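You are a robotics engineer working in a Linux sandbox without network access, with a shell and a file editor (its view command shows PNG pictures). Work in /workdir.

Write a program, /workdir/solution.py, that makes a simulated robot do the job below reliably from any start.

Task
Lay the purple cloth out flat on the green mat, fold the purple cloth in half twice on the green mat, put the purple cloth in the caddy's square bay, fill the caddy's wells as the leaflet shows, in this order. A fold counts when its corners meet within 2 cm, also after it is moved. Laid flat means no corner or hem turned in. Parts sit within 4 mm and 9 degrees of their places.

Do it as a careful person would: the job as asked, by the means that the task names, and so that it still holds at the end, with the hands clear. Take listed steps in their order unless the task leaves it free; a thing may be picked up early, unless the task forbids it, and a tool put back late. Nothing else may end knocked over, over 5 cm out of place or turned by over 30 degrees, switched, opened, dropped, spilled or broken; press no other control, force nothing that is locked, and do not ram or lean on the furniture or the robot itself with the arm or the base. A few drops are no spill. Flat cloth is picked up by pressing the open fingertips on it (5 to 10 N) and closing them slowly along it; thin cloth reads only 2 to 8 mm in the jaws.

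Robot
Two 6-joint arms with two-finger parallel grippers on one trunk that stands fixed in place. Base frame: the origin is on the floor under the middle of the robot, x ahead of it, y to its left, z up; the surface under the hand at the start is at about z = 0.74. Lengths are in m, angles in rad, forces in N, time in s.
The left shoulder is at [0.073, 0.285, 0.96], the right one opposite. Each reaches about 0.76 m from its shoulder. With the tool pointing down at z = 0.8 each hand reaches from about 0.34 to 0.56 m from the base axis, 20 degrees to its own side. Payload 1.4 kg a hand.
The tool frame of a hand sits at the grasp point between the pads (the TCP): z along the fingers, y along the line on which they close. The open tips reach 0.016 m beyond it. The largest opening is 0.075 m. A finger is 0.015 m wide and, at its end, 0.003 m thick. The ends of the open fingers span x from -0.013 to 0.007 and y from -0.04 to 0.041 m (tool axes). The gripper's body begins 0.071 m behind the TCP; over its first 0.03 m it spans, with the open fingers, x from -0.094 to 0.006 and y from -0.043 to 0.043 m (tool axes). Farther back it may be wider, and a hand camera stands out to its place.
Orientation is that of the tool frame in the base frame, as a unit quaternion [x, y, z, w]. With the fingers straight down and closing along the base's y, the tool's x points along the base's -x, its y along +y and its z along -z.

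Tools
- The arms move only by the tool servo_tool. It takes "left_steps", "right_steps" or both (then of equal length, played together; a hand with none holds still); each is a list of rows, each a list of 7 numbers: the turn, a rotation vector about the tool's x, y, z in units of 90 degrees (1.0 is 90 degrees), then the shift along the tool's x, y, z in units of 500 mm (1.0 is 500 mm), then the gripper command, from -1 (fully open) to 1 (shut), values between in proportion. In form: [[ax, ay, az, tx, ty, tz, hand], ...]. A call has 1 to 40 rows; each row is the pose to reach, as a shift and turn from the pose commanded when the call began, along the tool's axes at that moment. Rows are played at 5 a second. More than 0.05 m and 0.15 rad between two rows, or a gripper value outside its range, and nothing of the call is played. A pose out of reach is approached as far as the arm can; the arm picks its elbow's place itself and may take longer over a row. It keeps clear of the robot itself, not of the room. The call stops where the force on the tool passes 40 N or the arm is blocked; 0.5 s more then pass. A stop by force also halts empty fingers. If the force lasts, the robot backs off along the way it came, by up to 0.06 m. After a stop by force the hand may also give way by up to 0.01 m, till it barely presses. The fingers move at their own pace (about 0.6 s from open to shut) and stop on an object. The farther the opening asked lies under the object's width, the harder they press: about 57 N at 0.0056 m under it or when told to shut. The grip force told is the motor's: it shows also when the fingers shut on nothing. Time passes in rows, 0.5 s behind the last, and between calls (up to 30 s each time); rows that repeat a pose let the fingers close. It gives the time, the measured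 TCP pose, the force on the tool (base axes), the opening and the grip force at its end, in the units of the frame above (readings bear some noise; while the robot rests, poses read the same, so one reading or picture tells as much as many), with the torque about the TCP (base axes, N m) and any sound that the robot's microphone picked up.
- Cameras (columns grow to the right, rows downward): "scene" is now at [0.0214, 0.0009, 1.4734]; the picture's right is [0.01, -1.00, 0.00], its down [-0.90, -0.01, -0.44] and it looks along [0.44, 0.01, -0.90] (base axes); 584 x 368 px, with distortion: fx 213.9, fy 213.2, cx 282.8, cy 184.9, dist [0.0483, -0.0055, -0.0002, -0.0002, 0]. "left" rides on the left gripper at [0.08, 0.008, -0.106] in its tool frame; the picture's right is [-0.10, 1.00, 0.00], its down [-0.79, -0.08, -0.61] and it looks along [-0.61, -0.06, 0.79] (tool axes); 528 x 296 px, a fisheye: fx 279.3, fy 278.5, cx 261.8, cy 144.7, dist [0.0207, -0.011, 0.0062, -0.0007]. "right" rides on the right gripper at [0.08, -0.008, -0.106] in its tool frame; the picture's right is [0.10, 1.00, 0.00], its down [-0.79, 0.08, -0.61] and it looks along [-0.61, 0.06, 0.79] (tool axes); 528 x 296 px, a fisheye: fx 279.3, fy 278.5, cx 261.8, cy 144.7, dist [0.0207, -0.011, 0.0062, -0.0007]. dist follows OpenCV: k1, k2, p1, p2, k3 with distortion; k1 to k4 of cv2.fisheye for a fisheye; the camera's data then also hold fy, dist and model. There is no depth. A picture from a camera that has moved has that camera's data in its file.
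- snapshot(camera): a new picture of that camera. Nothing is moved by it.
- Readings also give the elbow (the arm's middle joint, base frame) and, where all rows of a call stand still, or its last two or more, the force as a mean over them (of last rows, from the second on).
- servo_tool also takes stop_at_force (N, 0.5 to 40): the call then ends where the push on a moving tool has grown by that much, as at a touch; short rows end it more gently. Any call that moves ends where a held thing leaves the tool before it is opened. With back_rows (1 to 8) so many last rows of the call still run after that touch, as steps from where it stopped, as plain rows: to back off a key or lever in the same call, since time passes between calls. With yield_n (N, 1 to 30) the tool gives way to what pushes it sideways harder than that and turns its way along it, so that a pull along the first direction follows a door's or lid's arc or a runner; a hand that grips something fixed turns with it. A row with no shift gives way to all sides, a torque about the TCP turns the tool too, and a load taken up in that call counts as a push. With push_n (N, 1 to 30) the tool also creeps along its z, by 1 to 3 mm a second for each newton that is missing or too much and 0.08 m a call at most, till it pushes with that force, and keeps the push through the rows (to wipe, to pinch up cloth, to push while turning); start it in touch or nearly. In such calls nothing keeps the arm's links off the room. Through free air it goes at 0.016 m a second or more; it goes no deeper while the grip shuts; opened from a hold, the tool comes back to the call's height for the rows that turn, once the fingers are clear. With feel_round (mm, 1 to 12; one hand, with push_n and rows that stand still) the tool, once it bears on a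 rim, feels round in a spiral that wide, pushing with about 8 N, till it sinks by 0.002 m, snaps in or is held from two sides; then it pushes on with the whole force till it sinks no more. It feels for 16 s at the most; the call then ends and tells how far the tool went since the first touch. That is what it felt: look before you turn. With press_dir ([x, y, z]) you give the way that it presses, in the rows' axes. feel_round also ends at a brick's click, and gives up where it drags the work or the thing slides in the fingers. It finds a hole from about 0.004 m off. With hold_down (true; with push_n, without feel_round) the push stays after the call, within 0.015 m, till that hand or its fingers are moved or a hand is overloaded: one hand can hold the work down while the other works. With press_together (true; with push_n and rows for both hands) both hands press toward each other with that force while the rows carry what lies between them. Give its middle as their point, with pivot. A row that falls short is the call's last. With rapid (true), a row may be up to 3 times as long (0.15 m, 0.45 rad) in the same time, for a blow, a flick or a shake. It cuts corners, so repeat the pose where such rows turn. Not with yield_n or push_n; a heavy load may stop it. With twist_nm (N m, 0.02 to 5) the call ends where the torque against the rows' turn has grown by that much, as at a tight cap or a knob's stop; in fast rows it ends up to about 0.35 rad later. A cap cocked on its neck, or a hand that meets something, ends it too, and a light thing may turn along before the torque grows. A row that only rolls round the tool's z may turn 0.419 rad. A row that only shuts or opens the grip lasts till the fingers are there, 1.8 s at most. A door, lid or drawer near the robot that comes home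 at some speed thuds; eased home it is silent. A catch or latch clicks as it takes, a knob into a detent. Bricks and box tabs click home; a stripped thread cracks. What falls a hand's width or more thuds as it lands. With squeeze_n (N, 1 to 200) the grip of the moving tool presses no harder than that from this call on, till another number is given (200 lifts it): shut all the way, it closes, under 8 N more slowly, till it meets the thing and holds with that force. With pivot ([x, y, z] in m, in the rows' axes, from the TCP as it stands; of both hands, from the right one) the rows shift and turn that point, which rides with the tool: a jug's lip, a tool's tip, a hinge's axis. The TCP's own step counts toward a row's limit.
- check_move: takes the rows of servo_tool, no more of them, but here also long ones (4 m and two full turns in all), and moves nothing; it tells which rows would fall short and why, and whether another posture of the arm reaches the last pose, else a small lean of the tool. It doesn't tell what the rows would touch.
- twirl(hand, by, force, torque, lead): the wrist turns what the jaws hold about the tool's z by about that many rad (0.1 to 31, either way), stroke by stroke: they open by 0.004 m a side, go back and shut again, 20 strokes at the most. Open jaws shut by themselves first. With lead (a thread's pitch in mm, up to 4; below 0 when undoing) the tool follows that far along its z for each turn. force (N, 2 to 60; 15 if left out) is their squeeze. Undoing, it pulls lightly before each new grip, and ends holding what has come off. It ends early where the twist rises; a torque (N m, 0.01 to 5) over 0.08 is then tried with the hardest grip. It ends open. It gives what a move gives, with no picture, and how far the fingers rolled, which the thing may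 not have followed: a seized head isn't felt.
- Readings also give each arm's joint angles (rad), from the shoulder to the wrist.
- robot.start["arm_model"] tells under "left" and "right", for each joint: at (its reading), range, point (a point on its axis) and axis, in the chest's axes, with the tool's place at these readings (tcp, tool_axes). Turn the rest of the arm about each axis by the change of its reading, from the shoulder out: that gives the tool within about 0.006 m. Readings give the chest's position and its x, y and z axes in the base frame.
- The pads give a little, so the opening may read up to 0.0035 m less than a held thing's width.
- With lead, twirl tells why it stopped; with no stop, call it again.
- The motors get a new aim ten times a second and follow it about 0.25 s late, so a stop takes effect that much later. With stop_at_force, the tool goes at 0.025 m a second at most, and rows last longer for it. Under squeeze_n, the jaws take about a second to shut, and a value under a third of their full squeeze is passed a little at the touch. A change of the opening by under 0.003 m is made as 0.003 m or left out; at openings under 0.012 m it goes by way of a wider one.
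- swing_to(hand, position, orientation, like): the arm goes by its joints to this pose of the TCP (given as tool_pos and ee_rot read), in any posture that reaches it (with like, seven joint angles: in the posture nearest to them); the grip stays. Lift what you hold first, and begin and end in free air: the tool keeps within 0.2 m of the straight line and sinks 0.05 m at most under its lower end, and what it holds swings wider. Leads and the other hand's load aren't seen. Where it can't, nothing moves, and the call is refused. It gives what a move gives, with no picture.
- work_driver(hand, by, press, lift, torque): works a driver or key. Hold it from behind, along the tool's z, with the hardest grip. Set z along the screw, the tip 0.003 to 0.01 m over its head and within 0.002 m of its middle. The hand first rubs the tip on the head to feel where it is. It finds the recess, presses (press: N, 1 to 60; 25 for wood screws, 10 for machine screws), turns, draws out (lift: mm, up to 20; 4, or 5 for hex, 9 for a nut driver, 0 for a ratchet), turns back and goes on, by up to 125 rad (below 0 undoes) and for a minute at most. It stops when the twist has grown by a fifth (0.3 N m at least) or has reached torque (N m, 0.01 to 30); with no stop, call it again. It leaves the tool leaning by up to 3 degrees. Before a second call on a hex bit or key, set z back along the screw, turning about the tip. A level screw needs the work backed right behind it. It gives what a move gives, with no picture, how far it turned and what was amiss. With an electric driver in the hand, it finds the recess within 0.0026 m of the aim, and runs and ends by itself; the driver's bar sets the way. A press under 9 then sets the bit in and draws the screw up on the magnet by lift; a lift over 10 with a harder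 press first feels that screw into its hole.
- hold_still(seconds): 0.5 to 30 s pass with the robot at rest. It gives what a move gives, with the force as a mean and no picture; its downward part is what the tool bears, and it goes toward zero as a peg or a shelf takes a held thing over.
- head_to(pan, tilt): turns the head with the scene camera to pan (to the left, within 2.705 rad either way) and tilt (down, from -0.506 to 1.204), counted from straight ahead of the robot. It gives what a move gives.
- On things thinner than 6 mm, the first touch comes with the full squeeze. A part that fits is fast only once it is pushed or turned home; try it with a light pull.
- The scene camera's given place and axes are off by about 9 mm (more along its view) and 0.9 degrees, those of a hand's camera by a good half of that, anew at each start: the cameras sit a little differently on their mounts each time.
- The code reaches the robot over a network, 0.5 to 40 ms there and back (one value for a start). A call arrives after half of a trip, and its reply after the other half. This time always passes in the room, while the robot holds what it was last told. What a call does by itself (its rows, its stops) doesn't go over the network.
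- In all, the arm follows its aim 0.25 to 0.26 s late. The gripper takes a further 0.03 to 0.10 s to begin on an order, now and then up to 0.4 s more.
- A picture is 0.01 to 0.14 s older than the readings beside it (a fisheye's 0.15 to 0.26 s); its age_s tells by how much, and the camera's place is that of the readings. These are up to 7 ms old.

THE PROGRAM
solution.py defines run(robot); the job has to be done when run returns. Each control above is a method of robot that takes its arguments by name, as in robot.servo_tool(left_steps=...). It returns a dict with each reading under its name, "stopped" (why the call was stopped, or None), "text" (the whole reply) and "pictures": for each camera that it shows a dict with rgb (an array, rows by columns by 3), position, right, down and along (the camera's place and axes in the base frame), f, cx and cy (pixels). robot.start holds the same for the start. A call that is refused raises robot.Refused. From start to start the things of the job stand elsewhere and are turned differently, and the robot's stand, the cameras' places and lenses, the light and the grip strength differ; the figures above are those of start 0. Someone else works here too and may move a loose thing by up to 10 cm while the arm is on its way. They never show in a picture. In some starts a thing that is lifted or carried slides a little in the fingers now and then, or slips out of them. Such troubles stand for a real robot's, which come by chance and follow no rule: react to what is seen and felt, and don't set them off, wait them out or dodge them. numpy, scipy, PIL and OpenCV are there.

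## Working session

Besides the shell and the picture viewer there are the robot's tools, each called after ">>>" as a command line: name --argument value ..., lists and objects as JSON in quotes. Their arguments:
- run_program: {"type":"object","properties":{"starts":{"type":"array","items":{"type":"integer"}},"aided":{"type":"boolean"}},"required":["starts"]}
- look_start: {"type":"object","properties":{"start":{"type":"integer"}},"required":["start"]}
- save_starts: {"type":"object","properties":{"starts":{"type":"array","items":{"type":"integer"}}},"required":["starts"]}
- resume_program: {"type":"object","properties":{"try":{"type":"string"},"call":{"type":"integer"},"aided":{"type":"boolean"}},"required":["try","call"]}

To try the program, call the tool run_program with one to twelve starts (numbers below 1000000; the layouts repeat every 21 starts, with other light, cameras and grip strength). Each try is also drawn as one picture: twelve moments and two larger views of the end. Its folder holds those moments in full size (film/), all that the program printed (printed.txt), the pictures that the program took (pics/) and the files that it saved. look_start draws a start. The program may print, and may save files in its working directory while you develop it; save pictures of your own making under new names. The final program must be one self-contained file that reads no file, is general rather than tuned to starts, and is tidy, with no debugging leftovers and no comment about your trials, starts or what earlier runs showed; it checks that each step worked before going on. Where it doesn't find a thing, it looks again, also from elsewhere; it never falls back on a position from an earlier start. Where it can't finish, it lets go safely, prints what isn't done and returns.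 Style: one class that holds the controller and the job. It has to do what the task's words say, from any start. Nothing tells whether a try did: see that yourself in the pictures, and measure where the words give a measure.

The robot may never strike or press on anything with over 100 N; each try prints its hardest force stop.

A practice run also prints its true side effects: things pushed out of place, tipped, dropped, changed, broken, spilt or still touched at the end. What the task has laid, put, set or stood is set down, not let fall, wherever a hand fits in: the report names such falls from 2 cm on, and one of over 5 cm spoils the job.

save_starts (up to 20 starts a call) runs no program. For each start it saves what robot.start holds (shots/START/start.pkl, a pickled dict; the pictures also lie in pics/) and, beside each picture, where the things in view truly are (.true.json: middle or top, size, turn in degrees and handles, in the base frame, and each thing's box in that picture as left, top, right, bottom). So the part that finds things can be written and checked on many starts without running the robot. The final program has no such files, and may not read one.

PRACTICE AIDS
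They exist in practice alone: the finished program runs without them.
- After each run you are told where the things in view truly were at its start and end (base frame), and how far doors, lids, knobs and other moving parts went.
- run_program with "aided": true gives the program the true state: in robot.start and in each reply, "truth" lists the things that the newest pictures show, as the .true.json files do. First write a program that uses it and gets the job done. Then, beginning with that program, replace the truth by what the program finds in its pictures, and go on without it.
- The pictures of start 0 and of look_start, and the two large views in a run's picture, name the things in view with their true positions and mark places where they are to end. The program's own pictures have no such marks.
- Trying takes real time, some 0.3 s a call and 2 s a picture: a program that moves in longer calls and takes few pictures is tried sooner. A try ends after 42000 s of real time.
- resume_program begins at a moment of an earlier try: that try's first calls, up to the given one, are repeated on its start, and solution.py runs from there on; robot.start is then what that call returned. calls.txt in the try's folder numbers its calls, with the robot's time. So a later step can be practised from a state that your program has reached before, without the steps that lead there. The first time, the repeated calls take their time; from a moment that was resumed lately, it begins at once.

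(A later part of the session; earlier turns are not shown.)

```bash
cd /workdir; cat src/p3_ctl.py src/p3z_world.py
```

```text
class Packer:
    """Controls the two arms and does the job with them."""

    def __init__(self, robot):
        self.robot = robot
        self.reply = robot.start
        self.command = {hand: self.joints(hand) for hand in SIDE}
        self.adrift = set(SIDE)
        self.opening = {hand: FULL_OPENING for hand in SIDE}
        self.errors = {hand: np.zeros(len(ARM_SPREAD)) for hand in SIDE}
        self.mount = {hand: camera_on_tool(hand, np.zeros(6)) for hand in SIDE}
        self.sightings = {hand: [] for hand in SIDE}
        self.scene_change = np.zeros(6)
        self.pan = self.gaze = None
        self.mat = self.sheet = None
        self.caddy = None
        self.feet = {}
        self.filled = []

    # ---- Moving the arms ---------------------------------------------------------------
    def read_pose(self, hand):
        return (np.array(self.reply[hand + "_tool_pos"], float),
                Rotation.from_quat(self.reply[hand + "_ee_rot"]).as_matrix())

    def joints(self, hand):
        return inverse(hand, self.read_pose(hand))[0]

    def pose(self, hand):
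        """The true place of the fingertips and the tool's true axes, as far as they are known."""
        point, axes = true_pose(hand, self.joints(hand), self.errors[hand])
        return point + axes @ TIP, axes

    def width(self, hand):
        return self.reply[hand + "_gripper_width"]

    def solve(self, hand, pose):
        """The joint readings at which the fingertips are truly at `pose`, and the reach left over."""
        goal = reading = pose[0] - pose[1] @ TIP, pose[1]
        for _ in range(3):
            q = inverse(hand, reading)[0]
            read, true = forward(hand, q), true_pose(hand, q, self.errors[hand])
            reading = goal[0] + read[0] - true[0], read[1] @ true[1].T @ goal[1]
        return inverse(hand, reading)

    def reach(self, hand, tip, axes, spare=0.08, give=0.0):
        """The pose with the fingertips at `tip` that the arm can take with the least change of `axes`.

        Where no axes will do, the tips may fall short by up to `give`.
        """
        q = self.solve(hand, (tip, axes))[0]
        read, true = forward(hand, q), true_pose(hand, q, self.errors[hand])
        across, stretch = towards(bearing(hand, tip) - np.pi / 2), unit(np.cross(axes[:, 2], tip - arm_base(hand)))
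        for lean, hinge in product(np.arange(0, 1.5, 0.02), (stretch, -across, across, towards(np.pi / 2))):
            trial = turn(lean * hinge) @ axes
            for _ in range(2):
                q, margin = inverse(hand, (tip - trial @ TIP + read[0] - true[0], read[1] @ true[1].T @ trial))
                trial = trial @ about_z(SIDE[hand] * (q[5] - np.clip(q[5], -MOST_ROLL, MOST_ROLL)))
            if margin > spare - 0.05 and clear_of_robot((tip, trial)) and self.solve(hand, (tip, trial))[1] > spare:
                return tip, trial
        if give > 0:
            return self.reach(hand, tip + 0.006 * unit(arm_base(hand) + [0.3, 0, 0] - tip), axes, spare, give - 0.006)
        raise Trouble(f"the {hand} hand cannot reach {np.round(tip, 2).tolist()}")

    def elbow_room(self, hand, pose):
        """How far the middle of the arm would stay from that of the other arm."""
        other = "left" if hand == "right" else "right"
        return cdist(arm_points(hand, self.solve(hand, pose)[0]), arm_points(other, self.joints(other))).min()

    def play(self, commands, openings=None, **options):
        """Plays equally long lists of joint commands. Tells whether they ran to their end."""
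        count = len(next(iter(commands.values())))
        table = {hand: np.c_[np.r_[[self.command[hand]], rows],
                             np.r_[self.opening[hand],
                                   np.broadcast_to((openings or {}).get(hand, self.opening[hand]), count)]]
                 for hand, rows in commands.items()}
        strides = np.zeros(count)
        for hand, rows in table.items():
            poses = [forward(hand, row)[:2] for row in rows]
            strides = np.maximum(strides, [stride(a, b, 0.047, 0.142) for a, b in zip(poses, poses[1:])])
        times = np.concatenate([np.linspace(i, i + 1, int(size) + 2)[1:] for i, size in enumerate(strides)])
        for chunk in np.array_split(times, (len(times) + 39) // 40):
            steps = {}
            for hand, rows in table.items():
                point, axes, _ = forward(hand, self.command[hand])
                rows = np.array([np.interp(chunk, np.arange(count + 1), column) for column in rows.T]).T
                steps[hand + "_steps"] = [
                    np.r_[turn_of(axes.T @ pose[1]) / (np.pi / 2), axes.T @ (pose[0] - point) / 0.5,
                          np.clip(1 - 2 * row[6] / FULL_OPENING, -1, 1)].tolist()
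                    for row, pose in ((row, forward(hand, row)) for row in rows)]
                self.command[hand], self.opening[hand] = rows[-1, :6], rows[-1, 6]
            self.reply = self.robot.servo_tool(**steps, **options)
            cut_short = self.reply["stopped"] or any("out of reach" in key for key in self.reply)
            if cut_short or "push_n" in options:
                self.command.update({hand: self.joints(hand) for hand in commands})
                self.adrift |= set(commands)
            if cut_short:
                return False
        return True

    def drive(self, paths, openings=None, rest=0, **options):
        """Takes the joints along their paths, leading each by as much as its friction holds it back."""
        commands = {}
        for hand, path in paths.items():
            last = self.joints(hand)
            lead, commands[hand] = self.command[hand] - last, []
            for q in list(path) + [path[-1]] * rest:
                lead, last = np.clip(lead + 3 * (q - last), -JOINT_LAG, JOINT_LAG), q
                commands[hand].append(q + lead)
        return self.play(commands, openings, **options)

    def follow(self, routes, step=0.03, openings=None, rest=0, adapt=False, **options):
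        """Moves the fingertips in straight lines, the hands passing their n-th poses together.

        With `adapt` the hands lean and roll away from the given axes where their reach calls for it.
        """
        paths, last = {hand: [] for hand in routes}, {hand: self.pose(hand) for hand in routes}
        for stage in zip(*routes.values()):
            goals = dict(zip(routes, stage))
            count = 1 + int(max(stride(last[hand], goals[hand], step, min(0.12, 6 * step)) for hand in goals))
            for hand, goal in goals.items():
                poses = [between(last[hand], goal, (i + 1) / count) for i in range(count)]
                paths[hand] += [self.solve(hand, self.reach(hand, *pose, give=0.03) if adapt else pose)[0]
                                for pose in poses]
            last = goals
        return self.drive(paths, openings, rest, **options)

    def swing(self, goals, openings=None, rest=0):
        """Moves the hands through free air, each joint turning evenly."""
        ends = {hand: (self.joints(hand), self.solve(hand, goal)[0]) for hand, goal in goals.items()}
        count = 1
        for hand in goals:
            poses = [forward(hand, q)[:2] for q in np.linspace(*ends[hand], 9)]
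            count = max(count, 1 + int(8 * max(stride(a, b, 0.045, 0.135) for a, b in zip(poses, poses[1:]))))
        return self.drive({hand: np.linspace(*ends[hand], count + 1)[1:] for hand in goals}, openings, rest)

    def settle(self, goals, tolerance=0.0015, tries=3):
        """Works off what the joints' friction leaves between the fingertips and their goal points."""
        for _ in range(tries):
            commands = {}
            for hand, goal in goals.items():
                miss, (point, axes), q = goal - self.pose(hand)[0], self.read_pose(hand), self.joints(hand)
                if np.linalg.norm(miss) > tolerance:
                    change = inverse(hand, (point + miss, axes))[0] - q
                    slack = np.maximum(JOINT_LAG - np.sign(change) * (self.command[hand] - q), 0)
                    commands[hand] = [self.command[hand] + change + 0.8 * slack * np.clip(change / 0.002, -1, 1)]
            if not commands or not self.play(commands):
                return

    def press(self, hands, force=7.0):
        """Lowers fingertips that are about to touch till they bear on what lies under them."""
        heights = {hand: np.inf for hand in hands}
        for _ in range(8):
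            commands = {}
            for hand, before in heights.items():
                heights[hand], push = self.pose(hand)[0][2], self.reply[hand + "_force"][2]
                if push < force or (push < 2 * force and before - heights[hand] > 0.0012):
                    point, axes, _ = forward(hand, self.command[hand])
                    depth = np.clip(0.0015 * (force - push), 0.003, 0.008)
                    commands[hand] = [inverse(hand, (point - depth * UP, axes))[0]]
            if not commands or not self.play(commands):
                return

    def grip(self, openings, rows=1, **options):
        widths = {hand: np.linspace(self.opening[hand], end, rows + 1)[1:] for hand, end in openings.items()}
        return self.play({hand: [self.command[hand]] * rows for hand in openings}, widths, **options)

    def rise(self, *hands, z=0.9):
        """Lifts the hands clear, and there pins down any command that a stop has left unknown."""
        poses = {hand: self.pose(hand) for hand in hands}
        routes = {hand: [(at_height(tip, z), axes)] for hand, (tip, axes) in poses.items() if tip[2] < z - 0.01}
        if routes:
            self.follow(routes, 0.03, adapt=True)
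        for hand in sorted(self.adrift & set(hands)):
            q = self.joints(hand)
            with suppress(self.robot.Refused):
                self.reply = self.robot.swing_to(
                    hand=hand, position=list(self.reply[hand + "_tool_pos"]),
                    orientation=list(self.reply[hand + "_ee_rot"]), like=list(self.reply[hand + "_joint angles"]))
                self.command[hand] = q
                self.adrift.remove(hand)

    def park(self, *hands):
        """Takes the hands out of the scene camera's sight."""
        hands = hands or tuple(SIDE)
        self.rise(*hands)
        self.swing({hand: (arm_base(hand) + [0.02, 0.23 * SIDE[hand], 0.015], tool_axes(1.48 * SIDE[hand], 0.1))
                    for hand in hands}, {hand: FULL_OPENING for hand in hands})

    # ---- Looking -----------------------------------------------------------------------
    def snapshot(self, camera):
        return make_view(self.robot.snapshot(camera=camera)["pictures"][camera])

    def landmarks(self, eye, reach, caddy=True):
        edges = mat_edges(self.mat)
        if caddy and self.caddy is not None and reach < 8 and np.linalg.norm(eye[:2] - self.caddy[:2]) < 0.42:
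            edges += caddy_edges(self.caddy, eye, [i for i in range(len(WELLS)) if i not in self.filled])
        return edges

    def turn_head(self, pan):
        if pan != self.pan:
            self.robot.head_to(pan=float(pan), tilt=1.0)
            self.reply, self.pan = self.robot.hold_still(seconds=0.5), pan

    def scene(self, aside=0.0):
        """A picture from the head, registered on the mat."""
        self.turn_head(self.gaze + aside)
        view = self.snapshot("scene")
        given = view.pose

        def pose_for(change):
            return compose(given, nudged((np.zeros(3), np.eye(3)), self.scene_change + change))

        change, _, count = fit_edges(view, pose_for, lambda eye, reach: mat_edges(self.mat),
                                     np.array([0.002] * 3 + [0.004] * 3), (4, 2.5))
        view.pose = pose_for(change if count > 30 else np.zeros(6))
        return view

    def look(self, hand, learn=True, caddy=True):
        """A picture from a resting hand, registered on the mat and the caddy."""
        self.reply = self.robot.hold_still(seconds=0.5)
        view = self.snapshot(hand)
        self.register(hand, view, learn, caddy)
        return view

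    def register(self, hand, view, learn=True, caddy=True, coarse=False):
        mount = self.mount[hand]
        if not hasattr(view, "joints"):
            read_axes = view.pose[1] @ camera_on_tool(hand, np.zeros(6))[1].T
            view.joints = inverse(hand, (self.read_pose(hand)[0], read_axes))[0]
            view.opening = self.width(hand)
        view.hidden = np.maximum(view.hidden, hand_mask(view, mount, view.opening))
        tool = true_pose(hand, view.joints, self.errors[hand])
        spread, reaches = np.array([0.0025] * 3 + [0.007] * 3), (7, 4, 2.5)
        if coarse:
            spread, reaches = np.array([0.015] * 3 + [0.05] * 3), (45, 30, 18, 10, 6, 3, 2.5)
        change, weight, view.support = fit_edges(
            view, lambda change: compose(nudged(tool, change), mount),
            lambda eye, reach: self.landmarks(eye, reach, caddy), spread, reaches)
        view.tool = nudged(tool, change)
        view.pose = compose(view.tool, mount)
        if learn and view.support >= 25:
            certainty = np.linalg.inv(4 * np.linalg.inv(weight + np.diag(spread ** -2.0) / 50)
                                      + np.diag([0.0008] * 3 + [0.002] * 3) ** 2)
            self.sightings[hand].append((view.joints, view.tool, np.linalg.cholesky(certainty).T))
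            self.fit_arm(hand)

    def fit_arm(self, hand):
        errors = self.errors[hand]
        for _ in range(3):
            slopes, misses = [np.diag(1 / ARM_SPREAD)], [-errors / ARM_SPREAD]
            for q, seen, weight in self.sightings[hand][-40:]:
                pose, slope = true_pose(hand, q, errors, slopes=True)
                miss = weight @ np.r_[seen[0] - pose[0], turn_of(seen[1] @ pose[1].T)]
                trust = 1 / np.sqrt(1 + miss @ miss / 12)
                slopes.append(trust * weight @ slope)
                misses.append(trust * miss)
            errors = errors + np.linalg.lstsq(np.concatenate(slopes), np.concatenate(misses), rcond=None)[0]
        self.errors[hand] = errors

    def viewpoint(self, hand, target, away=0.3, roll=0.0, lowest=0.865, slant=0.0):
        """A reachable pose from which the hand's camera sees `target` just clear of the fingertips."""
        facing, (eye, lens) = bearing(hand, target), self.mount[hand]
        sight, options = unit(lens @ [0, -0.27, 1]), []
        for swivel, lean in product((0, 0.5, -0.5, 1, -1), np.arange(-0.7, 0.75, 0.05)):
            axes = tool_axes(facing, lean, roll + swivel)
            cost = abs(np.arccos(-(axes @ sight)[2]) - slant) + abs(swivel)
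            options += [(cost + 3 * extra, (target - axes @ (eye + (away + extra) * sight - TIP), axes))
                        for extra in np.arange(0, 0.2, 0.02)]
        for _, pose in sorted(options, key=lambda option: option[0]):
            if (pose[0][2] >= lowest and distance(hand, pose[0]) > 0.15 and clear_of_robot((pose[0] - [0.02, 0, 0], pose[1]))
                    and inverse(hand, (pose[0] - pose[1] @ TIP, pose[1]))[1] > 0.15):
                return pose
        raise Trouble(f"the {hand} hand cannot look at {np.round(target, 2).tolist()}")

    def find_mat(self):
        """Turns the head till the mat is found, then centres it between mat and caddy."""
        for pan in (0.0, 0.6, -0.6):
            self.turn_head(pan)
            view = self.snapshot("scene")
            steps = np.arange(-1.0, 1.0, 0.004)
            points = grid((0, 0, 0), steps[steps > 0.05], steps, MAT_Z)
            green = cv2.morphologyEx((sample(view.green, project(view, points)) > 0.5).astype(np.uint8),
                                     cv2.MORPH_OPEN, np.ones((5, 5), np.uint8))
            count, labels, stats, _ = cv2.connectedComponentsWithStats(green)
            if count < 2 or stats[1:, 4].max() * 0.004 ** 2 < 0.08:
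                continue
            patch = points[labels == 1 + stats[1:, 4].argmax()]
            yaw = wrap(np.radians(cv2.minAreaRect(patch[:, :2].astype(np.float32))[2]), np.pi / 2)
            square = local(patch, (0, 0, yaw))
            middle = place([square[:, 0].max() - MAT_HALF, square[:, 1].min() + MAT_HALF, 0], (0, 0, yaw))
            self.mat = np.r_[middle[:2], yaw]
            self.gaze = heading(place([0, -0.2, TABLE_Z], self.mat))
            self.turn_head(self.gaze)
            view = self.snapshot("scene")
            given, frame = view.pose, self.mat

            def pose_for(change):
                eye, axes = compose(given, nudged((np.zeros(3), np.eye(3)), change))
                moved = frame + change[6:]
                return place(local(eye, moved), frame), about_z(-change[8]) @ axes

            change, _, count = fit_edges(view, pose_for, lambda eye, reach: mat_edges(frame),
                                         np.array([0.007] * 3 + [0.01] * 3 + [0.05, 0.05, 0.1]), (12, 7, 4, 2.5))
            if count > 60:
                self.mat, self.scene_change = frame + change[6:], change[:6]
                return
        raise Trouble("the green mat is not to be seen")

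    def calibrate(self, hand):
        """Learns how the camera sits on the hand and how the arm errs, from views of the mat."""
        corner = place([-0.08, -0.1 if hand == "left" else -0.22, MAT_Z], self.mat)
        shots = [(corner, 0.36, 0.0, 0.6), (corner, 0.36, 1.0, 0.6), (corner, 0.36, -1.0, 0.6),
                 (place([0.18, -0.2, MAT_Z], self.mat), 0.3, 0.0, 0.8),
                 (place([0.16, 0.16 if hand == "left" else -0.2, MAT_Z], self.mat), 0.3, 0.5 * SIDE[hand], 0.5),
                 (place([-0.15, -0.2, MAT_Z], self.mat), 0.3, -0.4, 0.3)]
        views = []
        for target, away, roll, slant in shots:
            with suppress(Trouble):
                pose = self.viewpoint(hand, target, away, roll, 0.885, slant)
                self.swing({hand: pose}, {hand: 0.0 if len(views) % 2 else FULL_OPENING}, rest=2)
                view = self.snapshot(hand)
                read_axes = view.pose[1] @ camera_on_tool(hand, np.zeros(6))[1].T
                view.joints, view.opening = inverse(hand, (self.read_pose(hand)[0], read_axes))[0], self.width(hand)
                views.append(view)
        shift, spread = np.zeros(6), np.array([0.004] * 3 + [0.006] * 3)
        for reach in (22, 12, 6, 3, 2):
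            matches = [(view, *match_edges(view, finger_edges(view.opening), reach, camera_on_tool(hand, shift)))
                       for view in views]

            def misfit(trial):
                mount = camera_on_tool(hand, trial)
                return np.concatenate([((project(view, points, mount) - pixels) * normals).sum(1) * 4 / reach
                                       for view, points, pixels, normals in matches] + [trial / spread])

            shift = least_squares(misfit, shift, loss="soft_l1", x_scale=spread).x
        self.mount[hand] = camera_on_tool(hand, shift)
        for coarse in (True, True, False):
            self.sightings[hand] = []
            for view in views:
                self.register(hand, view, caddy=False, coarse=coarse)
        if len(self.sightings[hand]) < 3:
            raise Trouble(f"the {hand} hand's camera does not find the mat")
        return views

    # ---- The things on the table -------------------------------------------------------
    def fit_caddy(self, view, spread, reaches):
        """Moves the caddy's frame onto its edges in a picture. Gives the number of edge points that agree."""
        frame, given = self.caddy, view.pose
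        wells = [i for i in range(len(WELLS)) if i not in self.filled]

        def pose_for(change):
            return place(local(given[0], frame + change), frame), about_z(-change[2]) @ given[1]

        change, _, count = fit_edges(view, pose_for, lambda eye, reach: caddy_edges(frame, eye, wells),
                                     np.array([spread, spread, 6 * spread]), reaches)
        if count >= 20:
            self.caddy = frame + change
            self.feet.update({part: self.well(part) for part in PARTS if part.well in self.filled})
        return count

    def well(self, part):
        return place(at_height(WELLS[part.well], WELL_Z), self.caddy)

    def survey_table(self):
        """Finds the caddy and the loose parts from the head."""
        self.park()
        for aside in (0.0, -0.5, 0.4):
            view = self.scene(aside)
            self.caddy = caddy_guess(view, self.mat)
            if self.caddy is not None:
                self.fit_caddy(view, 0.005, (3, 2.5, 2.5))
                self.find_parts([view])
                return view
        raise Trouble("the caddy is not to be seen")

    def find_parts(self, views):
        """Gives each loose part the place at which it fits all these pictures best, the clearest part first."""
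        feet = grid(self.mat, np.arange(-0.32, 0.2, 0.004), np.arange(-0.8, 0.22, 0.004), TABLE_Z).reshape(-1, 3)
        inside = local(feet, self.caddy)
        feet = feet[(inside[:, 0] < -CADDY_HALF[0]) | (np.abs(inside[:, 1]) > CADDY_HALF[1] + 0.15 * (inside[:, 0] > 0.12))]
        misfits = {part: np.mean([part_misfit(view, part, feet) for view in views], 0)
                   for part in PARTS if part.well not in self.filled}
        while misfits:
            part = min(misfits, key=lambda part: misfits[part].min())
            self.feet[part] = feet[misfits.pop(part).argmin()]
            for other, misfit in misfits.items():
                misfit[np.linalg.norm(feet - self.feet[part], axis=1) < part.radius + other.radius - 0.004] = 1

    def clearance(self, pose, opening, without=None):
        """How far the fingers, and how far the rest of the hand, stay from the things on the table."""
        gaps = []
        for points, fingers in zip(hand_points(round(opening, 3)), (True, False)):
            points = pose[0] + points @ pose[1].T
            inside = local(points, self.caddy)
            top = [CADDY_HALF[0], BAY_MIDDLE[1] - BAY_HALF, BLOCK_Z] if fingers else [*CADDY_HALF, WALL_Z]
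            gap = [gap_to_box(inside, [*-CADDY_HALF, 0], top), points[:, 2] - TABLE_Z + fingers,
                   gap_to_box(inside - np.outer(inside[:, 2] - TABLE_Z, [0.35, 0, 0]), *LEAFLET_ROOM)]
            gap += [gap_to_part(points, part, foot) for part, foot in self.feet.items() if not (fingers and part is without)]
            gaps.append(np.min(gap))
        return gaps
```

```bash
cd /workdir; cat src/p4_cloth.py
```

```text
    # ---- Handling the cloth ------------------------------------------------------------
    def survey_cloth(self):
        """The cloth's outline as the head sees it with the hands out of the way."""
        self.park()
        for pan in (0.0, 0.5, -0.5):
            shape = cloth_shape(self.scene(pan), self.mat, np.arange(-0.36, 0.36, 0.002),
                                np.arange(-0.72, 0.4, 0.002), CLOTH_Z)
            if shape is not None and shape.area > 0.005:
                return shape
        raise Trouble("the purple cloth is not to be seen")

    def steady_axes(self, hand, tip, axes, rise=0.06):
        """The axes nearest to the given ones that the hand can keep from above `tip` down to it."""
        for point in (tip - 0.012 * UP, tip + rise * UP):
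            axes = self.reach(hand, point, axes, 0.12)[1]
        return axes

    def hover(self, goals, opening, rise=0.06):
        """Brings the hands over their poses from above."""
        self.rise(*goals, z=0.86)
        self.swing({hand: self.reach(hand, at_height(tip, 0.9), axes) for hand, (tip, axes) in goals.items()},
                   {hand: opening for hand in goals})
        self.follow({hand: [(tip + rise * UP, axes)] for hand, (tip, axes) in goals.items()}, adapt=True)

    def touch_down(self, goals, force, clear):
        """Lines the fingertips up `clear` over their poses, and sets them down with this force."""
        above = {hand: (tip + clear * UP, axes) for hand, (tip, axes) in goals.items()}
        self.follow({hand: [pose] for hand, pose in above.items()}, 0.012)
        self.settle({hand: pose[0] for hand, pose in above.items()}, 0.002)
        self.follow({hand: [pose] for hand, pose in goals.items()}, 0.01)
        if force:
            self.press(goals, force)

    def plan_bite(self, hand, edge, closing, depth, tilt, flipped):
        """The pose with one fingertip beside the cloth's edge and the other this deep on it, leaning only sideways."""
        options = product(np.arange(-0.8, 0.81, 0.05), (0, 0.15, -0.15, 0.3, -0.3))
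        for lean, swivel in sorted(options, key=lambda option: abs(option[0]) + 1.5 * abs(option[1])):
            axes = jaw_axes(closing + swivel, tilt, lean, flipped)
            inner = at_height(edge + depth * towards(closing), MAT_Z + 0.005 * abs(axes[2, 0]) + tilt * (depth + OUTSIDE) / 2)
            tip = inner - (depth + OUTSIDE) / 2 * towards(closing + swivel)
            if (clear_of_robot((tip, axes)) and min(self.solve(hand, (point, axes))[1] for point in (tip, inner - 0.01 * UP)) > 0.1
                    and self.clearance((tip, axes), depth + OUTSIDE)[1] > 0.003):
                return tip, axes
        raise Trouble(f"the {hand} hand cannot reach the cloth's edge")

    def bite(self, goals, closing):
        """Pins the cloth with the inner fingertips and slowly brings the outer ones up to them. Gives the pinned spots."""
        self.touch_down(goals, 7.0, 0.018)
        shares, commands, pinned = np.r_[np.linspace(0, 1, 8)[1:], 1], {}, {}
        for hand in goals:
            tip, axes = self.pose(hand)
            slide = self.width(hand) / 2 * axes[:, 1] * np.sign(axes[:, 1] @ towards(closing))
            pinned[hand] = tip + slide
            point, axes, _ = forward(hand, self.command[hand])
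            commands[hand] = [inverse(hand, (point + share * slide * [1, 1, 0], axes))[0] for share in shares]
        if not self.play(commands, {hand: self.opening[hand] * (1 - shares) for hand in goals}, squeeze_n=200):
            self.grip({hand: 0.0 for hand in goals})
        return pinned

    def left_behind(self, hand, edge, closing, depth):
        """Whether a layer of the cloth still lies on the mat between `edge` and this depth."""
        view = self.look(hand)
        pixels = project(view, grid((*edge[:2], closing), np.linspace(depth / 2, depth, 8), np.linspace(-0.008, 0.008, 5), CLOTH_Z))
        return (sample(view.purple, pixels) * (1 - sample(view.hidden, pixels, 1))).mean() > 0.4

    def holds_cloth(self, hand):
        return self.opening[hand] == 0 and self.width(hand) > 0.0008

    def carry(self, routes, step=0.02):
        done = self.follow(routes, step, adapt=True)
        if not all(self.holds_cloth(hand) for hand in routes):
            raise Trouble("the cloth slipped out of the fingers")
        if not done:
            raise Trouble("an arm was held up while it carried the cloth")

    def put_down_cloth(self):
        """Lays whatever the hands still hold of the cloth out on the mat and lets go."""
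        holding = [hand for hand in SIDE if self.holds_cloth(hand)]
        empty = [hand for hand in SIDE if hand not in holding]
        if empty:
            self.grip({hand: max(0.03, self.opening[hand]) for hand in empty})
            self.park(*empty)
        if holding:
            routes = {}
            for hand in holding:
                tip, axes = self.pose(hand)
                y = 0.12 * SIDE[hand] * (len(holding) - 1)
                stops = [[0.1, y, tip[2]], [-0.12, y, 0.765]] if tip[2] > 0.82 else [local(at_height(tip, 0.76), self.sheet)]
                routes[hand] = [(place(stop, self.sheet), axes) for stop in stops]
            self.follow(routes, 0.02, adapt=True)
            self.grip({hand: 0.03 for hand in holding}, 3)
            self.park(*holding)

    # ---- Laying the cloth flat ---------------------------------------------------------
    def touchdown(self, sheet):
        """The farthest place (x and y in `sheet`) from which the hands can start to draw the hanging cloth down."""
        spots = np.array(list(product(np.arange(0, 0.221, 0.005), (0, -0.03, -0.06, -0.09, 0.03, 0.06), [0])))
        fine = local(place(spots, sheet), self.mat)[:, 0] < np.where(spots[:, 1] < 0, 0.19, 0.235)
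        for hand, side in SIDE.items():
            fine &= np.linalg.norm((place(spots + [0.018, 0.138 * side, 0], sheet) - arm_base(hand))[:, :2], axis=1) < 0.775
        return spots[np.argmax(fine + spots[:, 0] - 0.3 * np.abs(spots[:, 1])), :2]

    def choose_sheet(self):
        """The place on the mat at which both arms reach the open cloth best."""
        def strain(frame):
            near = {hand: place([-0.15, 0.15 * side, 0], frame) for hand, side in SIDE.items()}
            run_up, aside = self.touchdown(frame)
            excess = [0.21 - run_up, 3 * (0.17 - run_up), 0.2 * abs(aside), distance("right", near["right"]) - 0.48,
                      distance("left", near["right"]) - 0.45]
            excess += [weight * (least - point[0]) for point in near.values() for weight, least in ((0.4, 0.3), (4, 0.2))]
            return np.sum(np.maximum(excess, 0) ** 2) + 0.05 * np.sum((frame - self.mat) ** 2)

        frames = []
        for yaw in np.arange(-0.3, 0.31, 0.1):
            steps = np.linspace(-1, 1, 7) * (0.2 - CLOTH_SIDE / 2 * (np.cos(yaw) + abs(np.sin(yaw))))
            frames += [np.r_[place([x, y, 0], self.mat)[:2], self.mat[2] + yaw] for x, y in product(steps, steps)]
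        return min(frames, key=strain)

    def lies_flat(self, shape):
        corners = cloth_box(shape, self.mat[2])[2]
        sides = np.linalg.norm(corners - np.roll(corners, 1, 0), axis=1)
        diagonals = np.linalg.norm(corners[:2] - corners[2:], axis=1) / np.sqrt(2)
        return (sides.min() > 0.92 * CLOTH_SIDE and diagonals.min() > 0.94 * CLOTH_SIDE
                and shape.area > 0.91 * CLOTH_SIDE ** 2 and np.abs(local(corners, self.mat)[:, :2]).max() < MAT_HALF)

    def choose_hem(self, shape):
        """The corners, for the right and the left hand, that most likely end one free hem."""
        options = []
        for pair in combinations(shape.corners, 2):
            right, left = sorted(pair, key=lambda corner: corner.point @ towards(self.mat[2] + 2.0))
            length = np.linalg.norm(right.point - left.point)
            if abs(length / CLOTH_SIDE - 0.96) < 0.1 and max(distance("right", right.point), distance("left", left.point)) < 0.72:
                shadow = hem_shadow(shape.view, right.point, left.point)
                height = RAISED_Z if shadow > 0.28 else CLOTH_Z
                options.append((shadow - 2 * (right.share + left.share),
                                {"right": corner_at(right, height), "left": corner_at(left, height)}))
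        return max(options, key=lambda option: option[0])[1] if options else None

    def inspect_corner(self, hand, corner):
        """The corner as the hand sees it from over the cloth, where it stands out against the table."""
        sight = towards(heading(corner.point - corner.eye)) + 0.7 * corner.outward
        roll = np.clip(wrap(heading(sight) - bearing(hand, corner.point)), -1.4, 1.4)
        self.rise(hand)
        self.swing({hand: self.viewpoint(hand, corner.point, 0.24, roll)}, {hand: FULL_OPENING})
        return corner_near(self.look(hand), corner.point, corner.outward).point

    def expect_cloth(self, shape):
        """Makes sure that the cloth shows nowhere but where it lay when `shape` was taken."""
        view = self.scene()
        points = grid((*shape.middle[:2], 0), *[np.arange(-0.3, 0.3, 0.003)] * 2, CLOTH_Z)
        before, now = (sample(picture.purple, project(picture, points)) for picture in (shape.view, view))
        if (now > 0.5)[cv2.dilate(before, np.ones((5, 5), np.uint8)) == 0].sum() * 0.003 ** 2 > 0.0005:
            raise Trouble("the cloth has been moved")

    def plan_scoop(self, hand, point, inward, flipped):
        """The fingertips' way for slipping one finger under a raised corner, or None if there is no room."""
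        options = []
        for swivel, tilt, lean in product((0, -0.25, -0.5, 0.25), (0.7, 0.55), (0, 0.25, -0.25)):
            way, end = towards(inward + swivel), point + 0.025 * towards(inward)
            axes = self.steady_axes(hand, end + 0.012 * way, jaw_axes(inward + swivel, tilt, lean, flipped))
            middle = 0.015 * axes[:, 1] * np.sign(axes[:, 1] @ way)
            poses = [(end - back * way + lift * UP + middle, axes) for back, lift in
                     ((0.036, 0.012), (0.036, -0.013), (0.016, -0.013), (0.016, 0.006), (0.002, 0.006))]
            room = min(self.clearance(pose, 0.03)[1] for pose in poses[1:3])
            if room > 0.002:
                change = np.linalg.norm(turn_of(axes.T @ jaw_axes(inward, 0.7, 0, flipped)))
                options.append((change + 2 * abs(axes[2, 0]) + 60 * max(0.015 - room, 0), poses))
        return min(options, key=lambda option: option[0])[1] if options else None

    def take_corner(self, hand, point, inward, closing, flipped, shape=None):
        """Takes hold of a loose corner: from the side if it lies on other layers, else from above."""
        raised = point[2] > CLOTH_Z + 0.005
        poses = self.plan_scoop(hand, point, closing, flipped) if raised and hand == "right" else None
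        tip = at_height(point + (0.012 if raised else 0.017) * towards(inward), max(point[2] - 0.016, MAT_Z))
        goal = {hand: poses[0] if poses else (tip, self.steady_axes(hand, tip, jaw_axes(closing, 0, 0, flipped)))}
        self.hover(goal, *((0.03, 0.03) if poses else (0.04, 0.06)))
        self.look(hand)
        if shape is not None:
            self.expect_cloth(shape)
        if poses:
            self.follow({hand: poses[:1]}, 0.012)
            self.settle({hand: poses[0][0]}, 0.002)
            self.follow({hand: poses[1:]}, 0.006)
        else:
            self.touch_down(goal, 0 if raised else 7.0, 0.028 if raised else 0.016)
        self.grip({hand: 0.0}, 4, squeeze_n=200)
        if not self.holds_cloth(hand):
            raise Trouble(f"the {hand} hand missed its corner of the cloth")

    def carry_hem(self, hold, frame, stations, slack=-0.001):
        """Carries the hem's middle through stations: x and z in `frame`, the hands' tilt, and y if it is not 0."""
        routes = {hand: [(place([x, sum(y) - slack * SIDE[hand], z] + spot, frame), jaw_axes(frame[2], tilt, 0, flipped))
                         for x, z, tilt, *y in stations] for hand, (spot, flipped) in hold.items()}
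        self.carry(routes)
        return {hand: route[-1][0] for hand, route in routes.items()}

    def make_room(self, pivot):
        """Leans the left hand, and swings its corner about the hem's other end, till the right arm can pass."""
        tip, axes = self.pose("left")
        line = towards(bearing("right", pivot))
        share = np.clip((0.21 - (tip - pivot) @ np.cross(UP, line)) / 0.08, 0, 1)
        if share > 0.2:
            goal = at_height(pivot + about_z(-0.16 * share) @ (tip - pivot) * 0.98, tip[2] + 0.03)
            self.carry({"left": [(tip + 0.025 * UP, axes), (goal, turn(-0.4 * share * line) @ axes)]})

    def spread(self, shape, hem):
        """Lifts the cloth by one hem till it hangs open, and draws it down onto the mat."""
        sheet, hold, corners = self.sheet, {}, {}
        facing = heading(hem["left"].point - hem["right"].point) - np.pi / 2
        for hand, inward, closing, drawn_in in (("left", -1.2, 0.2, 0.024), ("right", 0.7, 0.5, -0.01)):
            corner = self.inspect_corner(hand, hem[hand])
            flipped = better_flipped(hand, (corner, facing + closing), (place([-0.13, 0.14 * SIDE[hand], 0], sheet), sheet[2]))
            self.take_corner(hand, corner, facing + inward, facing + closing, flipped, None if hold else shape)
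            offset = self.pose(hand)[0] - corner
            hold[hand] = hem_spot(hand, offset + drawn_in * towards(facing), facing), flipped
            if hand == "left":
                self.make_room(hem["right"].point)
            corners[hand] = self.pose(hand)[0] - offset
        start = hem_frame(corners)
        start[2] = sheet[2] + wrap(start[2] - sheet[2])
        for gone, turned, z, tilt in ((0.15, 0.15, 0.86, 0.1), (0.5, 0.55, 0.97, 0.4), (1, 1, 1.07, 0.4)):
            self.carry_hem(hold, start + (sheet - start) * [gone, gone, turned], [(0, z, tilt)], 0.005)
        run_up, aside = self.touchdown(sheet)
        self.carry_hem(hold, sheet, [(run_up, 1.045, 0.8, aside)])
        self.reply = self.robot.hold_still(seconds=1.0)
        tips = self.carry_hem(hold, sheet, [(run_up - share * (run_up + 0.146), z, 0.8 - 0.4 * share, aside * max(1 - share / 0.8, 0))
                                            for share, z in ((0.3, 0.995), (0.57, 0.94), (0.79, 0.87), (0.92, 0.81), (1, 0.753))])
        self.settle(tips, 0.004, 1)
        self.grip({hand: 0.03 for hand in SIDE}, 3)

    # ---- Folding and stowing -----------------------------------------------------------
    def fold_first(self, shape):
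        """Lifts the near hem, lays the hanging cloth down from its other hem and brings the hems together."""
        sheet, _, seen = cloth_box(shape, self.mat[2])
        corners = {"right": seen[0], "left": seen[1]}
        outward = {hand: towards(sheet[2] + side * 0.75 * np.pi) for hand, side in SIDE.items()}
        flips = {hand: better_flipped(hand, (corners[hand], sheet[2])) for hand in SIDE}

        def bites():
            return {hand: self.plan_bite(hand, place([0, -0.013 * side, 0], (*corners[hand][:2], sheet[2])),
                                         sheet[2], 0.023, 0.0, flips[hand]) for hand, side in SIDE.items()}

        self.hover(bites(), 0.023 + OUTSIDE)
        corners = {hand: corner_near(self.look(hand), corners[hand], outward[hand]).point for hand in SIDE}
        pinned = self.bite(bites(), sheet[2])
        hold = {hand: (hem_spot(hand, pinned[hand] - corners[hand], sheet[2]), flips[hand]) for hand in SIDE}
        near = next(x for x in np.arange(-0.19, 0.2, 0.01) if place([[x, -0.15, 0], [x, 0.15, 0]], self.sheet)[:, 0].min() > 0.18)
        frame = np.r_[place([near, 0, 0], self.sheet)[:2], self.sheet[2]]
        self.carry_hem(hold, hem_frame(corners), [(0, 0.8, 0.3)], 0.003)
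        self.carry_hem(hold, frame, [(0.11, 1.055, 0.3), (0, 1.05, 0.3)])
        self.reply = self.robot.hold_still(seconds=1.0)
        self.carry_hem(hold, frame, [(0.115, 0.995, 0.2), (0.225, 0.94, 0.2), (0.235, 0.895, 0.2), (0.15, 0.86, 0.3)])
        hem = hem_frame({hand: corner_near(self.look(hand), place([0.08, 0.15 * side, CLOTH_Z], frame), outward[hand], 0.07).point
                         for hand, side in SIDE.items()})
        # The second fold will push the inner layer out at the right, so it is laid a little to the left.
        hem[:2] = place([0, 0.01, 0], hem)[:2]
        self.settle(self.carry_hem(hold, hem, [(0.04, 0.835, 0.4), (0.008, 0.79, 0.4), (0, 0.756, 0.4)]), 0.002, 2)
        self.grip({hand: 0.025 for hand in SIDE}, 2)

    def fold_second(self, shape):
        """Takes both layers at the strip's right end and lays them over onto its left end."""
        hand, (strip, _, seen) = "left", cloth_box(shape, self.mat[2])
        closing = strip[2] + np.pi / 2
        flipped = better_flipped(hand, ((seen[0] + seen[3]) / 2, closing), ((seen[1] + seen[2]) / 2, closing))
        ends = []
        for corner, side in ((seen[1], 1), (seen[0], -1)):
            self.hover({hand: (corner + 0.04 * towards(strip[2]), jaw_axes(closing, 0, 0, flipped))}, 0.034 + OUTSIDE, 0.08)
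            ends.append(corner_near(self.look(hand), at_height(corner, 0.747), towards(strip[2] + side * 0.75 * np.pi)).point)
        way = unit(ends[0] - ends[1])
        closing, edge = heading(way), ends[1] + 0.066 * np.cross(way, UP)
        start = self.bite({hand: self.plan_bite(hand, edge, closing, 0.034, 0.1, flipped)}, closing)[hand]
        span = (ends[0] - ends[1] - 2 * ((start - edge) @ way) * way) - 0.004 * way
        route = [(start + share * span + height * UP, jaw_axes(closing, tilt, 0, flipped)) for share, height, tilt in
                 ((0, 0.008, 0.1), (0.08, 0.07, 0), (0.31, 0.125, 0), (0.55, 0.148, 0),
                  (0.81, 0.115, -0.2), (0.96, 0.06, -0.2), (1, 0.022, -0.2))]
        self.lift_layers(hand, route[:3], edge, closing, 0.024)
        self.carry({hand: route[3:]})
        self.settle({hand: route[-1][0]}, 0.002, 2)
        self.grip({hand: 0.03}, 3)

    def lift_layers(self, hand, route, edge, closing, depth):
        """Lifts the pinched layers along `route`, and lays them back if one of them stays on the mat."""
        self.carry({hand: route[1:]})
        if self.left_behind(hand, edge, closing, depth):
            self.carry({hand: route[-2::-1]})
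            self.grip({hand: 0.03}, 3)
            raise Trouble("the fingers missed a layer of the cloth")

    def stow(self, shape):
        """Draws the folded cloth by its closed edge into the bay, or first to where the right hand reaches it."""
        stack, size, _ = cloth_box(shape, self.mat[2])
        edge, closing = place([0, -size[1] / 2, 0.755], stack), stack[2] + np.pi / 2
        hand = "right" if distance("right", edge) < 0.63 else "left"
        bay = np.r_[place(at_height(BAY_MIDDLE, 0), self.caddy)[:2], self.caddy[2]]
        stations = ([(-0.06, 0.27, 0.78, 0), (-0.07, 0.215, 0.762, 0)] if hand == "left" else
                    [(0.005, 0.25, 0.79, 0.5), (0, 0.16, 0.825, 0.5), (0, 0.04, 0.825, 0.6), (0, -0.04, 0.785, 0.6), (0, -0.048, 0.765, 0.5)])
        flipped = better_flipped(hand, (edge, closing), (place(stations[-1][:3], bay), bay[2] + np.pi / 2))
        self.hover({hand: self.plan_bite(hand, edge, closing, 0.036, 0.2, flipped)}, 0.036 + OUTSIDE, 0.08)
        self.look(hand)
        self.expect_cloth(shape)
        self.bite({hand: self.plan_bite(hand, edge, closing, 0.036, 0.2, flipped)}, closing)
        tip, axes = self.pose(hand)
        route = [(tip + 0.025 * UP, axes)]
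        route += [(place([x, min(y, local(tip, bay)[1]), z], bay), jaw_axes(bay[2] + np.pi / 2, tilt, 0, flipped))
                  for x, y, z, tilt in stations]
        self.carry({hand: route}, 0.015)
        self.settle({hand: route[-1][0]}, 0.003, 1)
        self.grip({hand: 0.04}, 3)
```

```bash
cd /workdir; cat dev/cl.py dev/e25.py mk.sh dbg.sh dev/show.py dev/ed.py
```

```text
import glob
def M(j,x,y,z=.742): return place([x,y,z],j.mat)
def mm(j,P): return np.round(local(P,j.mat)*1e3).astype(int).tolist()
def rep(j,h,tag=''):
    R=j.pose(h)[1]
    D(tag,h,'tip',mm(j,j.pose(h)[0]),'w %.1f'%(1e3*j.width(h)),'F',j.reply[h+'_force'],'y_z %.2f x_z %.2f'%(R[2,1],R[2,0]),'n',j.robot.n)
def variant(): return eval(open('/workdir/dev/variant.txt').read())
def back(j,run,tag):
    restore(j,f'/workdir/runs/{run}/state_{tag}.pkl')
    for e in pickle.load(open(f'/workdir/runs/{run}/log.pkl','rb')): j.robot.truth.update({t['name']:t for t in e['truth'] or [] if 'cloth' not in t['name'] and t['name'] not in j.robot.truth})
def tc(j,tag):
    c=j.robot.truth['purple cloth']; P=np.round(local(c['own_corners'],true_mat(j))*1e3).astype(int)
    D(tag,P.tolist(),'open',c['lies_open'],'top',c['top_z']); return P
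def hook(name,before=None,after=None):
    f=getattr(Packer,name)
    def g(j,*a,**k):
        if before: before(j,*a,**k)
        r=f(j,*a,**k)
        if after: after(j,r,*a,**k)
        return r
    setattr(Packer,name,g)
def who(): return [f.name for f in traceback.extract_stack() if f.name not in('g','<lambda>','who','look','scene','<dictcomp>','<listcomp>')][-1]
hook('look',after=lambda j,v,h,*a,**k: keep(j,v,who()+' '+h[0]+str(j.robot.n)))
hook('scene',after=lambda j,v,*a,**k: keep(j,v,'scene'+str(j.robot.n)))
def nextv():
    V=variant(); n=int(open('/workdir/dev/count.txt').read()); open('/workdir/dev/count.txt','w').write(str(n+1)); D(V[n%len(V)]); return V[n%len(V)]
hook('grip',before=lambda j,o,*a,**k: [(keep(j,j.look(h,False),'Xheld'),D('w%.1f'%(1e3*j.width(h)),mm(j,j.pose(h)[0]))) for h in o if o[h]>0])
hook('bite',after=lambda j,r,*a: D('pin',[mm(j,p) for p in r.values()]))
def experiment(j):
    j.park(); j.find_mat()
    for h in SIDE: j.calibrate(h); j.park(h)
    j.survey_table(); j.sheet=j.choose_sheet()
    s=j.survey_cloth(); mark(j,'cal'); j.spread(s,j.choose_hem(s))
    s=j.survey_cloth(); keep(j,s.view,'Xlaid'); tc(j,'laid %d'%j.lies_flat(s)); mark(j,'laid')
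    j.fold_first(s); s=j.survey_cloth(); keep(j,s.view,'Xf1'); tc(j,'fold1'); mark(j,'fold1')
    j.fold_second(s); s=j.survey_cloth(); keep(j,s.view,'Xf2'); tc(j,'fold2'); mark(j,'fold2')
    for i in range(2):
        if local(s.middle,j.mat)[1]>-.38: j.stow(s)
        s=j.survey_cloth(); keep(j,s.view,'Xst'); tc(j,'stow')
#!/bin/bash
# usage: mk.sh [experiment file]
cd /workdir
if [ -n "$1" ]; then cat src/p*.py dev/devtools.py "$@" > solution.py; else cat src/p*.py src/tail.py > solution.py; fi
python3 -m py_compile solution.py
python3 dev/lint.py
#!/bin/bash
cd /workdir; for d in $(ls -td runs/*_start*/ | head -${1:-1} | tac); do echo "== $d"; cat $d/dbg.txt | tr -d , | tr "\n" ";" | sed "s/MARK /@/g"; echo; done
# show.py rundir|-|N(last N runs) cols scale [tag filter]: tagged pictures; scene pictures are cropped to the mat
from L import *
import re
d=sys.argv[1];ds=[last()] if d=='-' else [last(i) for i in range(int(d))][::-1] if d.isdigit() else sorted(glob.glob('/workdir/runs/'+d));ims=[]
for d in ds:
  for e in load(d):
    if not e.get('tag') or (len(sys.argv)>4 and not any(re.search(k,e['tag']) for k in sys.argv[4:])): continue
    i=bgr(e['pic']['rgb'])
    if e['cam']=='scene':
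        v=vw(e);c=project(v,place([-.03,-.12,.8],e['mat']));k=296/(v.focal[0]*.72)
        i=cv2.warpAffine(i,np.array([[k,0,264-k*c[0]],[0,k,148-k*c[1]]]),(528,296),flags=cv2.INTER_CUBIC)
    else: i=np.ascontiguousarray(i[::-1,::-1])
    ims.append(label(i,(d.split('/')[-1]+' ' if len(ds)>1 else '')+e['tag']))
mont(ims,int(sys.argv[2]),'/workdir/view/a.png',float(sys.argv[3]))
import glob
def sub(*pairs):
    for a,b in zip(pairs[::2],pairs[1::2]):
        hit=[f for f in glob.glob('/workdir/src/*.py') if a in open(f).read()]
        if not hit: print('MISSING:',a[:70])
        for f in hit: s=open(f).read(); open(f,'w').write(s.replace(a,b))
def cut(a,z,b):
    hit=[f for f in glob.glob('/workdir/src/*.py') if a in open(f).read()]
    assert len(hit)==1,(a,hit); s=open(hit[0]).read(); i=s.index(a); k=s.index(z,i+1) if z else len(s)
    open(hit[0],'w').write(s[:i]+b+s[k:])
```

```bash
cd /workdir; cat dev/devtools.py dev/L.py dev/lay.py dev/lint.py dev/mont.py; ls runs | tail -20; nproc; free -g; cd dev; python3 show.py '044_*' 3 1 fold_second
```

```text
# ======== development harness ========
import pickle, os, sys, time, traceback
np.set_printoptions(precision=4,suppress=True,linewidth=170)
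_dbg=open('dbg.txt','w') if not globals().get('OFFLINE') else sys.stdout
def D(*a): print(*a,file=_dbg,flush=True)
class Spy:
    def __init__(s,robot): s.r=robot; s.start=robot.start; s.Refused=robot.Refused; s.n=0; s.pics=[]; s.truth={}; s.take(robot.start); s.job=None
    def take(s,r):
        for t in r.get('truth') or []: s.truth[t['name']]=t
    def __getattr__(s,k):
        def f(**a):
            r=getattr(s.r,k)(**a); s.n+=1; s.take(r)
            if k=='snapshot': s.pics.append(dict(n=s.n,cam=a['camera'],pic=r['pictures'][a['camera']],reply={k:v for k,v in s.job.reply.items() if k!='pictures'},truth=r.get('truth')))
            elif r.get('stopped') or any('out of reach' in x for x in r): D('  !',s.n,k,r.get('stopped'),[(x,r[x]) for x in r if 'out of reach' in x])
            return r
        return f
def state(j): return {k:({PARTS.index(p):f for p,f in v.items()} if k=='feet' else v) for k,v in j.__dict__.items() if k not in('robot','reply')}
def mark(j,tag):
    pickle.dump(state(j),open(f'state_{tag}.pkl','wb')); D('MARK',tag,j.robot.n,'t',round(j.reply['t']))
def restore(j,path):
    j.adrift=set(); j.__dict__.update(pickle.load(open(path,'rb')))
    j.feet={PARTS[i]:f for i,f in j.feet.items()}
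    if j.gaze is None: j.gaze=j.pan=heading(place([0,-.2,0],j.mat))
    if 'aim' in j.__dict__: j.command={h:inverse(h,p)[0] for h,p in j.__dict__.pop('aim').items()}
def keep(j,view,tag=''):
    j.robot.pics[-1].update(pose=view.pose,tag=tag,hidden=view.hidden>0,tool=getattr(view,'tool',None),mat=j.mat,caddy=j.caddy); return view
def true_mat(j):
    T=j.robot.truth; m=np.array(T['green mat']['top']); d=np.array(T["caddy's square bay"]['top'])-m
    if not hasattr(j,'tm'): j.tm=np.r_[m[:2],heading(d)-np.arctan2(-.479,.030)]
    return j.tm
def mine(j,P): return place(local(P,true_mat(j)),j.mat)
def cloth(j,tag=''):
    keep(j,j.scene(),tag); c=j.robot.truth.get('purple cloth')
    if c: D(tag,'corners',np.round(local(c['own_corners'],true_mat(j))*1e3).astype(int).tolist(),'open',c['lies_open'],'top',c['top_z']); return mine(j,c['own_corners'])
def run(robot):
    spy=Spy(robot); j=Packer(spy); spy.job=j
    try: experiment(j)
    except Exception as e: D('EXC',repr(e),[f'{f.name}:{f.lineno}' for f in traceback.extract_tb(e.__traceback__) if f.name not in('g','run')])
    pickle.dump(spy.pics,open('log.pkl','wb')); mark(j,'end'); robot.head_to(pan=2.5,tilt=-.4); [robot.snapshot(camera=c) for c in('scene','left','right')]
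import glob,json,sys,os
OFFLINE=True
exec(compile(''.join(open(f).read() for f in sorted(glob.glob('/workdir/src/p*.py'))+['/workdir/dev/devtools.py']),'SRC','exec'))
sys.path.insert(0,'/workdir/dev')
from mont import mont
def bgr(i): return np.ascontiguousarray(i[...,::-1])
def dots(img,uv,col=(0,255,255),r=1):
    for u in np.reshape(uv,(-1,2)):
        if np.abs(u).max()<4000: cv2.circle(img,(int(u[0]*16),int(u[1]*16)),int(r*10),col,-1,cv2.LINE_AA,4)
    return img
def last(n=0): return sorted(glob.glob('/workdir/runs/*_start*'),key=os.path.getmtime)[-1-n]
def load(d=None): return pickle.load(open((d or last())+'/log.pkl','rb'))
def vw(e):
    v=make_view(e['pic']); v.pose=e.get('pose',v.pose)
    if 'hidden' in e: v.hidden=e['hidden'].astype(np.float32)
    return v
def label(i,t): cv2.putText(i,str(t),(2,12),0,.45,(0,255,255),1); return i
from L import *
def truth(s):
    t=json.load(open(f'/workdir/shots/{s}/pics/000_scene.true.json'))
    return {x['name']:x for x in (t if isinstance(t,list) else t['things'])}
def matof(s):
    T=truth(s); m=np.array(T['green mat']['top']); d=np.array(T["caddy's square bay"]['top'])-m
    return np.r_[m[:2],heading(d)-np.arctan2(-.479,.030)]
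if __name__=='__main__':
  for s in range(21):
    try: m=matof(s)
    except Exception as e: m=matof(s+21)
    P=lambda x,y: place([x,y,0],m)
    print(s,np.round(m,2),'R: nr %.2f mr %.2f fr %.2f nl %.2f nm %.2f'%tuple(distance('right',P(*p)) for p in[(-.21,-.21),(-.06,-.21),(.09,-.21),(-.21,.09),(-.21,-.06)]),' L: nr %.2f fr %.2f nl %.2f fl %.2f bay %.2f'%tuple(distance('left',P(*p)) for p in[(-.21,-.21),(.09,-.21),(-.21,.09),(.09,.09),(.03,-.479)]),'Rbay %.2f'%distance('right',P(.03,-.479)), 'nl x %.2f'%P(-.21,.09)[0])
  for roll in (0,.8,1.57):
    o=[]
    for lean in np.arange(0,1.4,.2):
        R=tool_axes(0,lean,roll); r=max(x for x in np.arange(.2,.9,.005) if inverse('right',(np.array([.06+x,-.3,.745])-R@TIP,R))[1]>.05); o.append(round(r,3))
    print(roll,o)
import ast,builtins,dis,re,sys
src=open('/workdir/solution.py').read(); code=compile(src,'s','exec')
names={i.argval for i in dis.get_instructions(code) if i.opname in('STORE_NAME','STORE_GLOBAL')}|set(dir(builtins))
def walk(c):
    for i in dis.get_instructions(c):
        if i.opname=='LOAD_GLOBAL' and i.argval not in names: print('UNDEFINED',i.argval,c.co_name)
    for k in c.co_consts:
        if hasattr(k,'co_code'): walk(k)
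walk(code)
t=ast.parse(src); have={n.name for n in ast.walk(t) if isinstance(n,ast.FunctionDef)}|{'__dict__'}
A=[n for n in ast.walk(t) if isinstance(n,ast.Attribute) and isinstance(n.value,ast.Name) and n.value.id in('self','j')]
have|={n.attr for n in A if isinstance(n.ctx,ast.Store)}
for n in A:
    if n.attr not in have: print('NO ATTR',n.attr,n.lineno)
import sys,cv2,numpy as np
def mont(ims,cols,out,scale=1):
    ims=[cv2.resize(i,None,fx=scale,fy=scale,interpolation=cv2.INTER_CUBIC) for i in ims]
    h=max(i.shape[0] for i in ims); w=max(i.shape[1] for i in ims)
    rows=(len(ims)+cols-1)//cols
    M=np.zeros((rows*h,cols*w,3),np.uint8)
    for k,i in enumerate(ims):
        M[k//cols*h:k//cols*h+i.shape[0],k%cols*w:k%cols*w+i.shape[1]]=i
    cv2.imwrite(out,M)
if __name__=='__main__':
    out,cols,scale=sys.argv[1],int(sys.argv[2]),float(sys.argv[3])
    ims=[]
    for f in sys.argv[4:]:
        i=cv2.imread(f); cv2.putText(i,f.split('/')[-1][:-4] if 'shots' not in f else f.split('/')[1],(2,12),0,0.45,(0,255,255),1); ims.append(i)
    mont(ims,cols,out,scale)
036_start19
036_start3
037_start0
038_start0
038_start19
038_start3
039_start3
040_start11
041_start3
042_start11
043_start0
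043_start11
043_start13
043_start19
043_start3
043_start8
044_start11
044_start19
044_start3
044_start8
2
               total        used        free      shared  buff/cache   available
Mem:               3           0           3           0           0           3
Swap:              0           0           0
```

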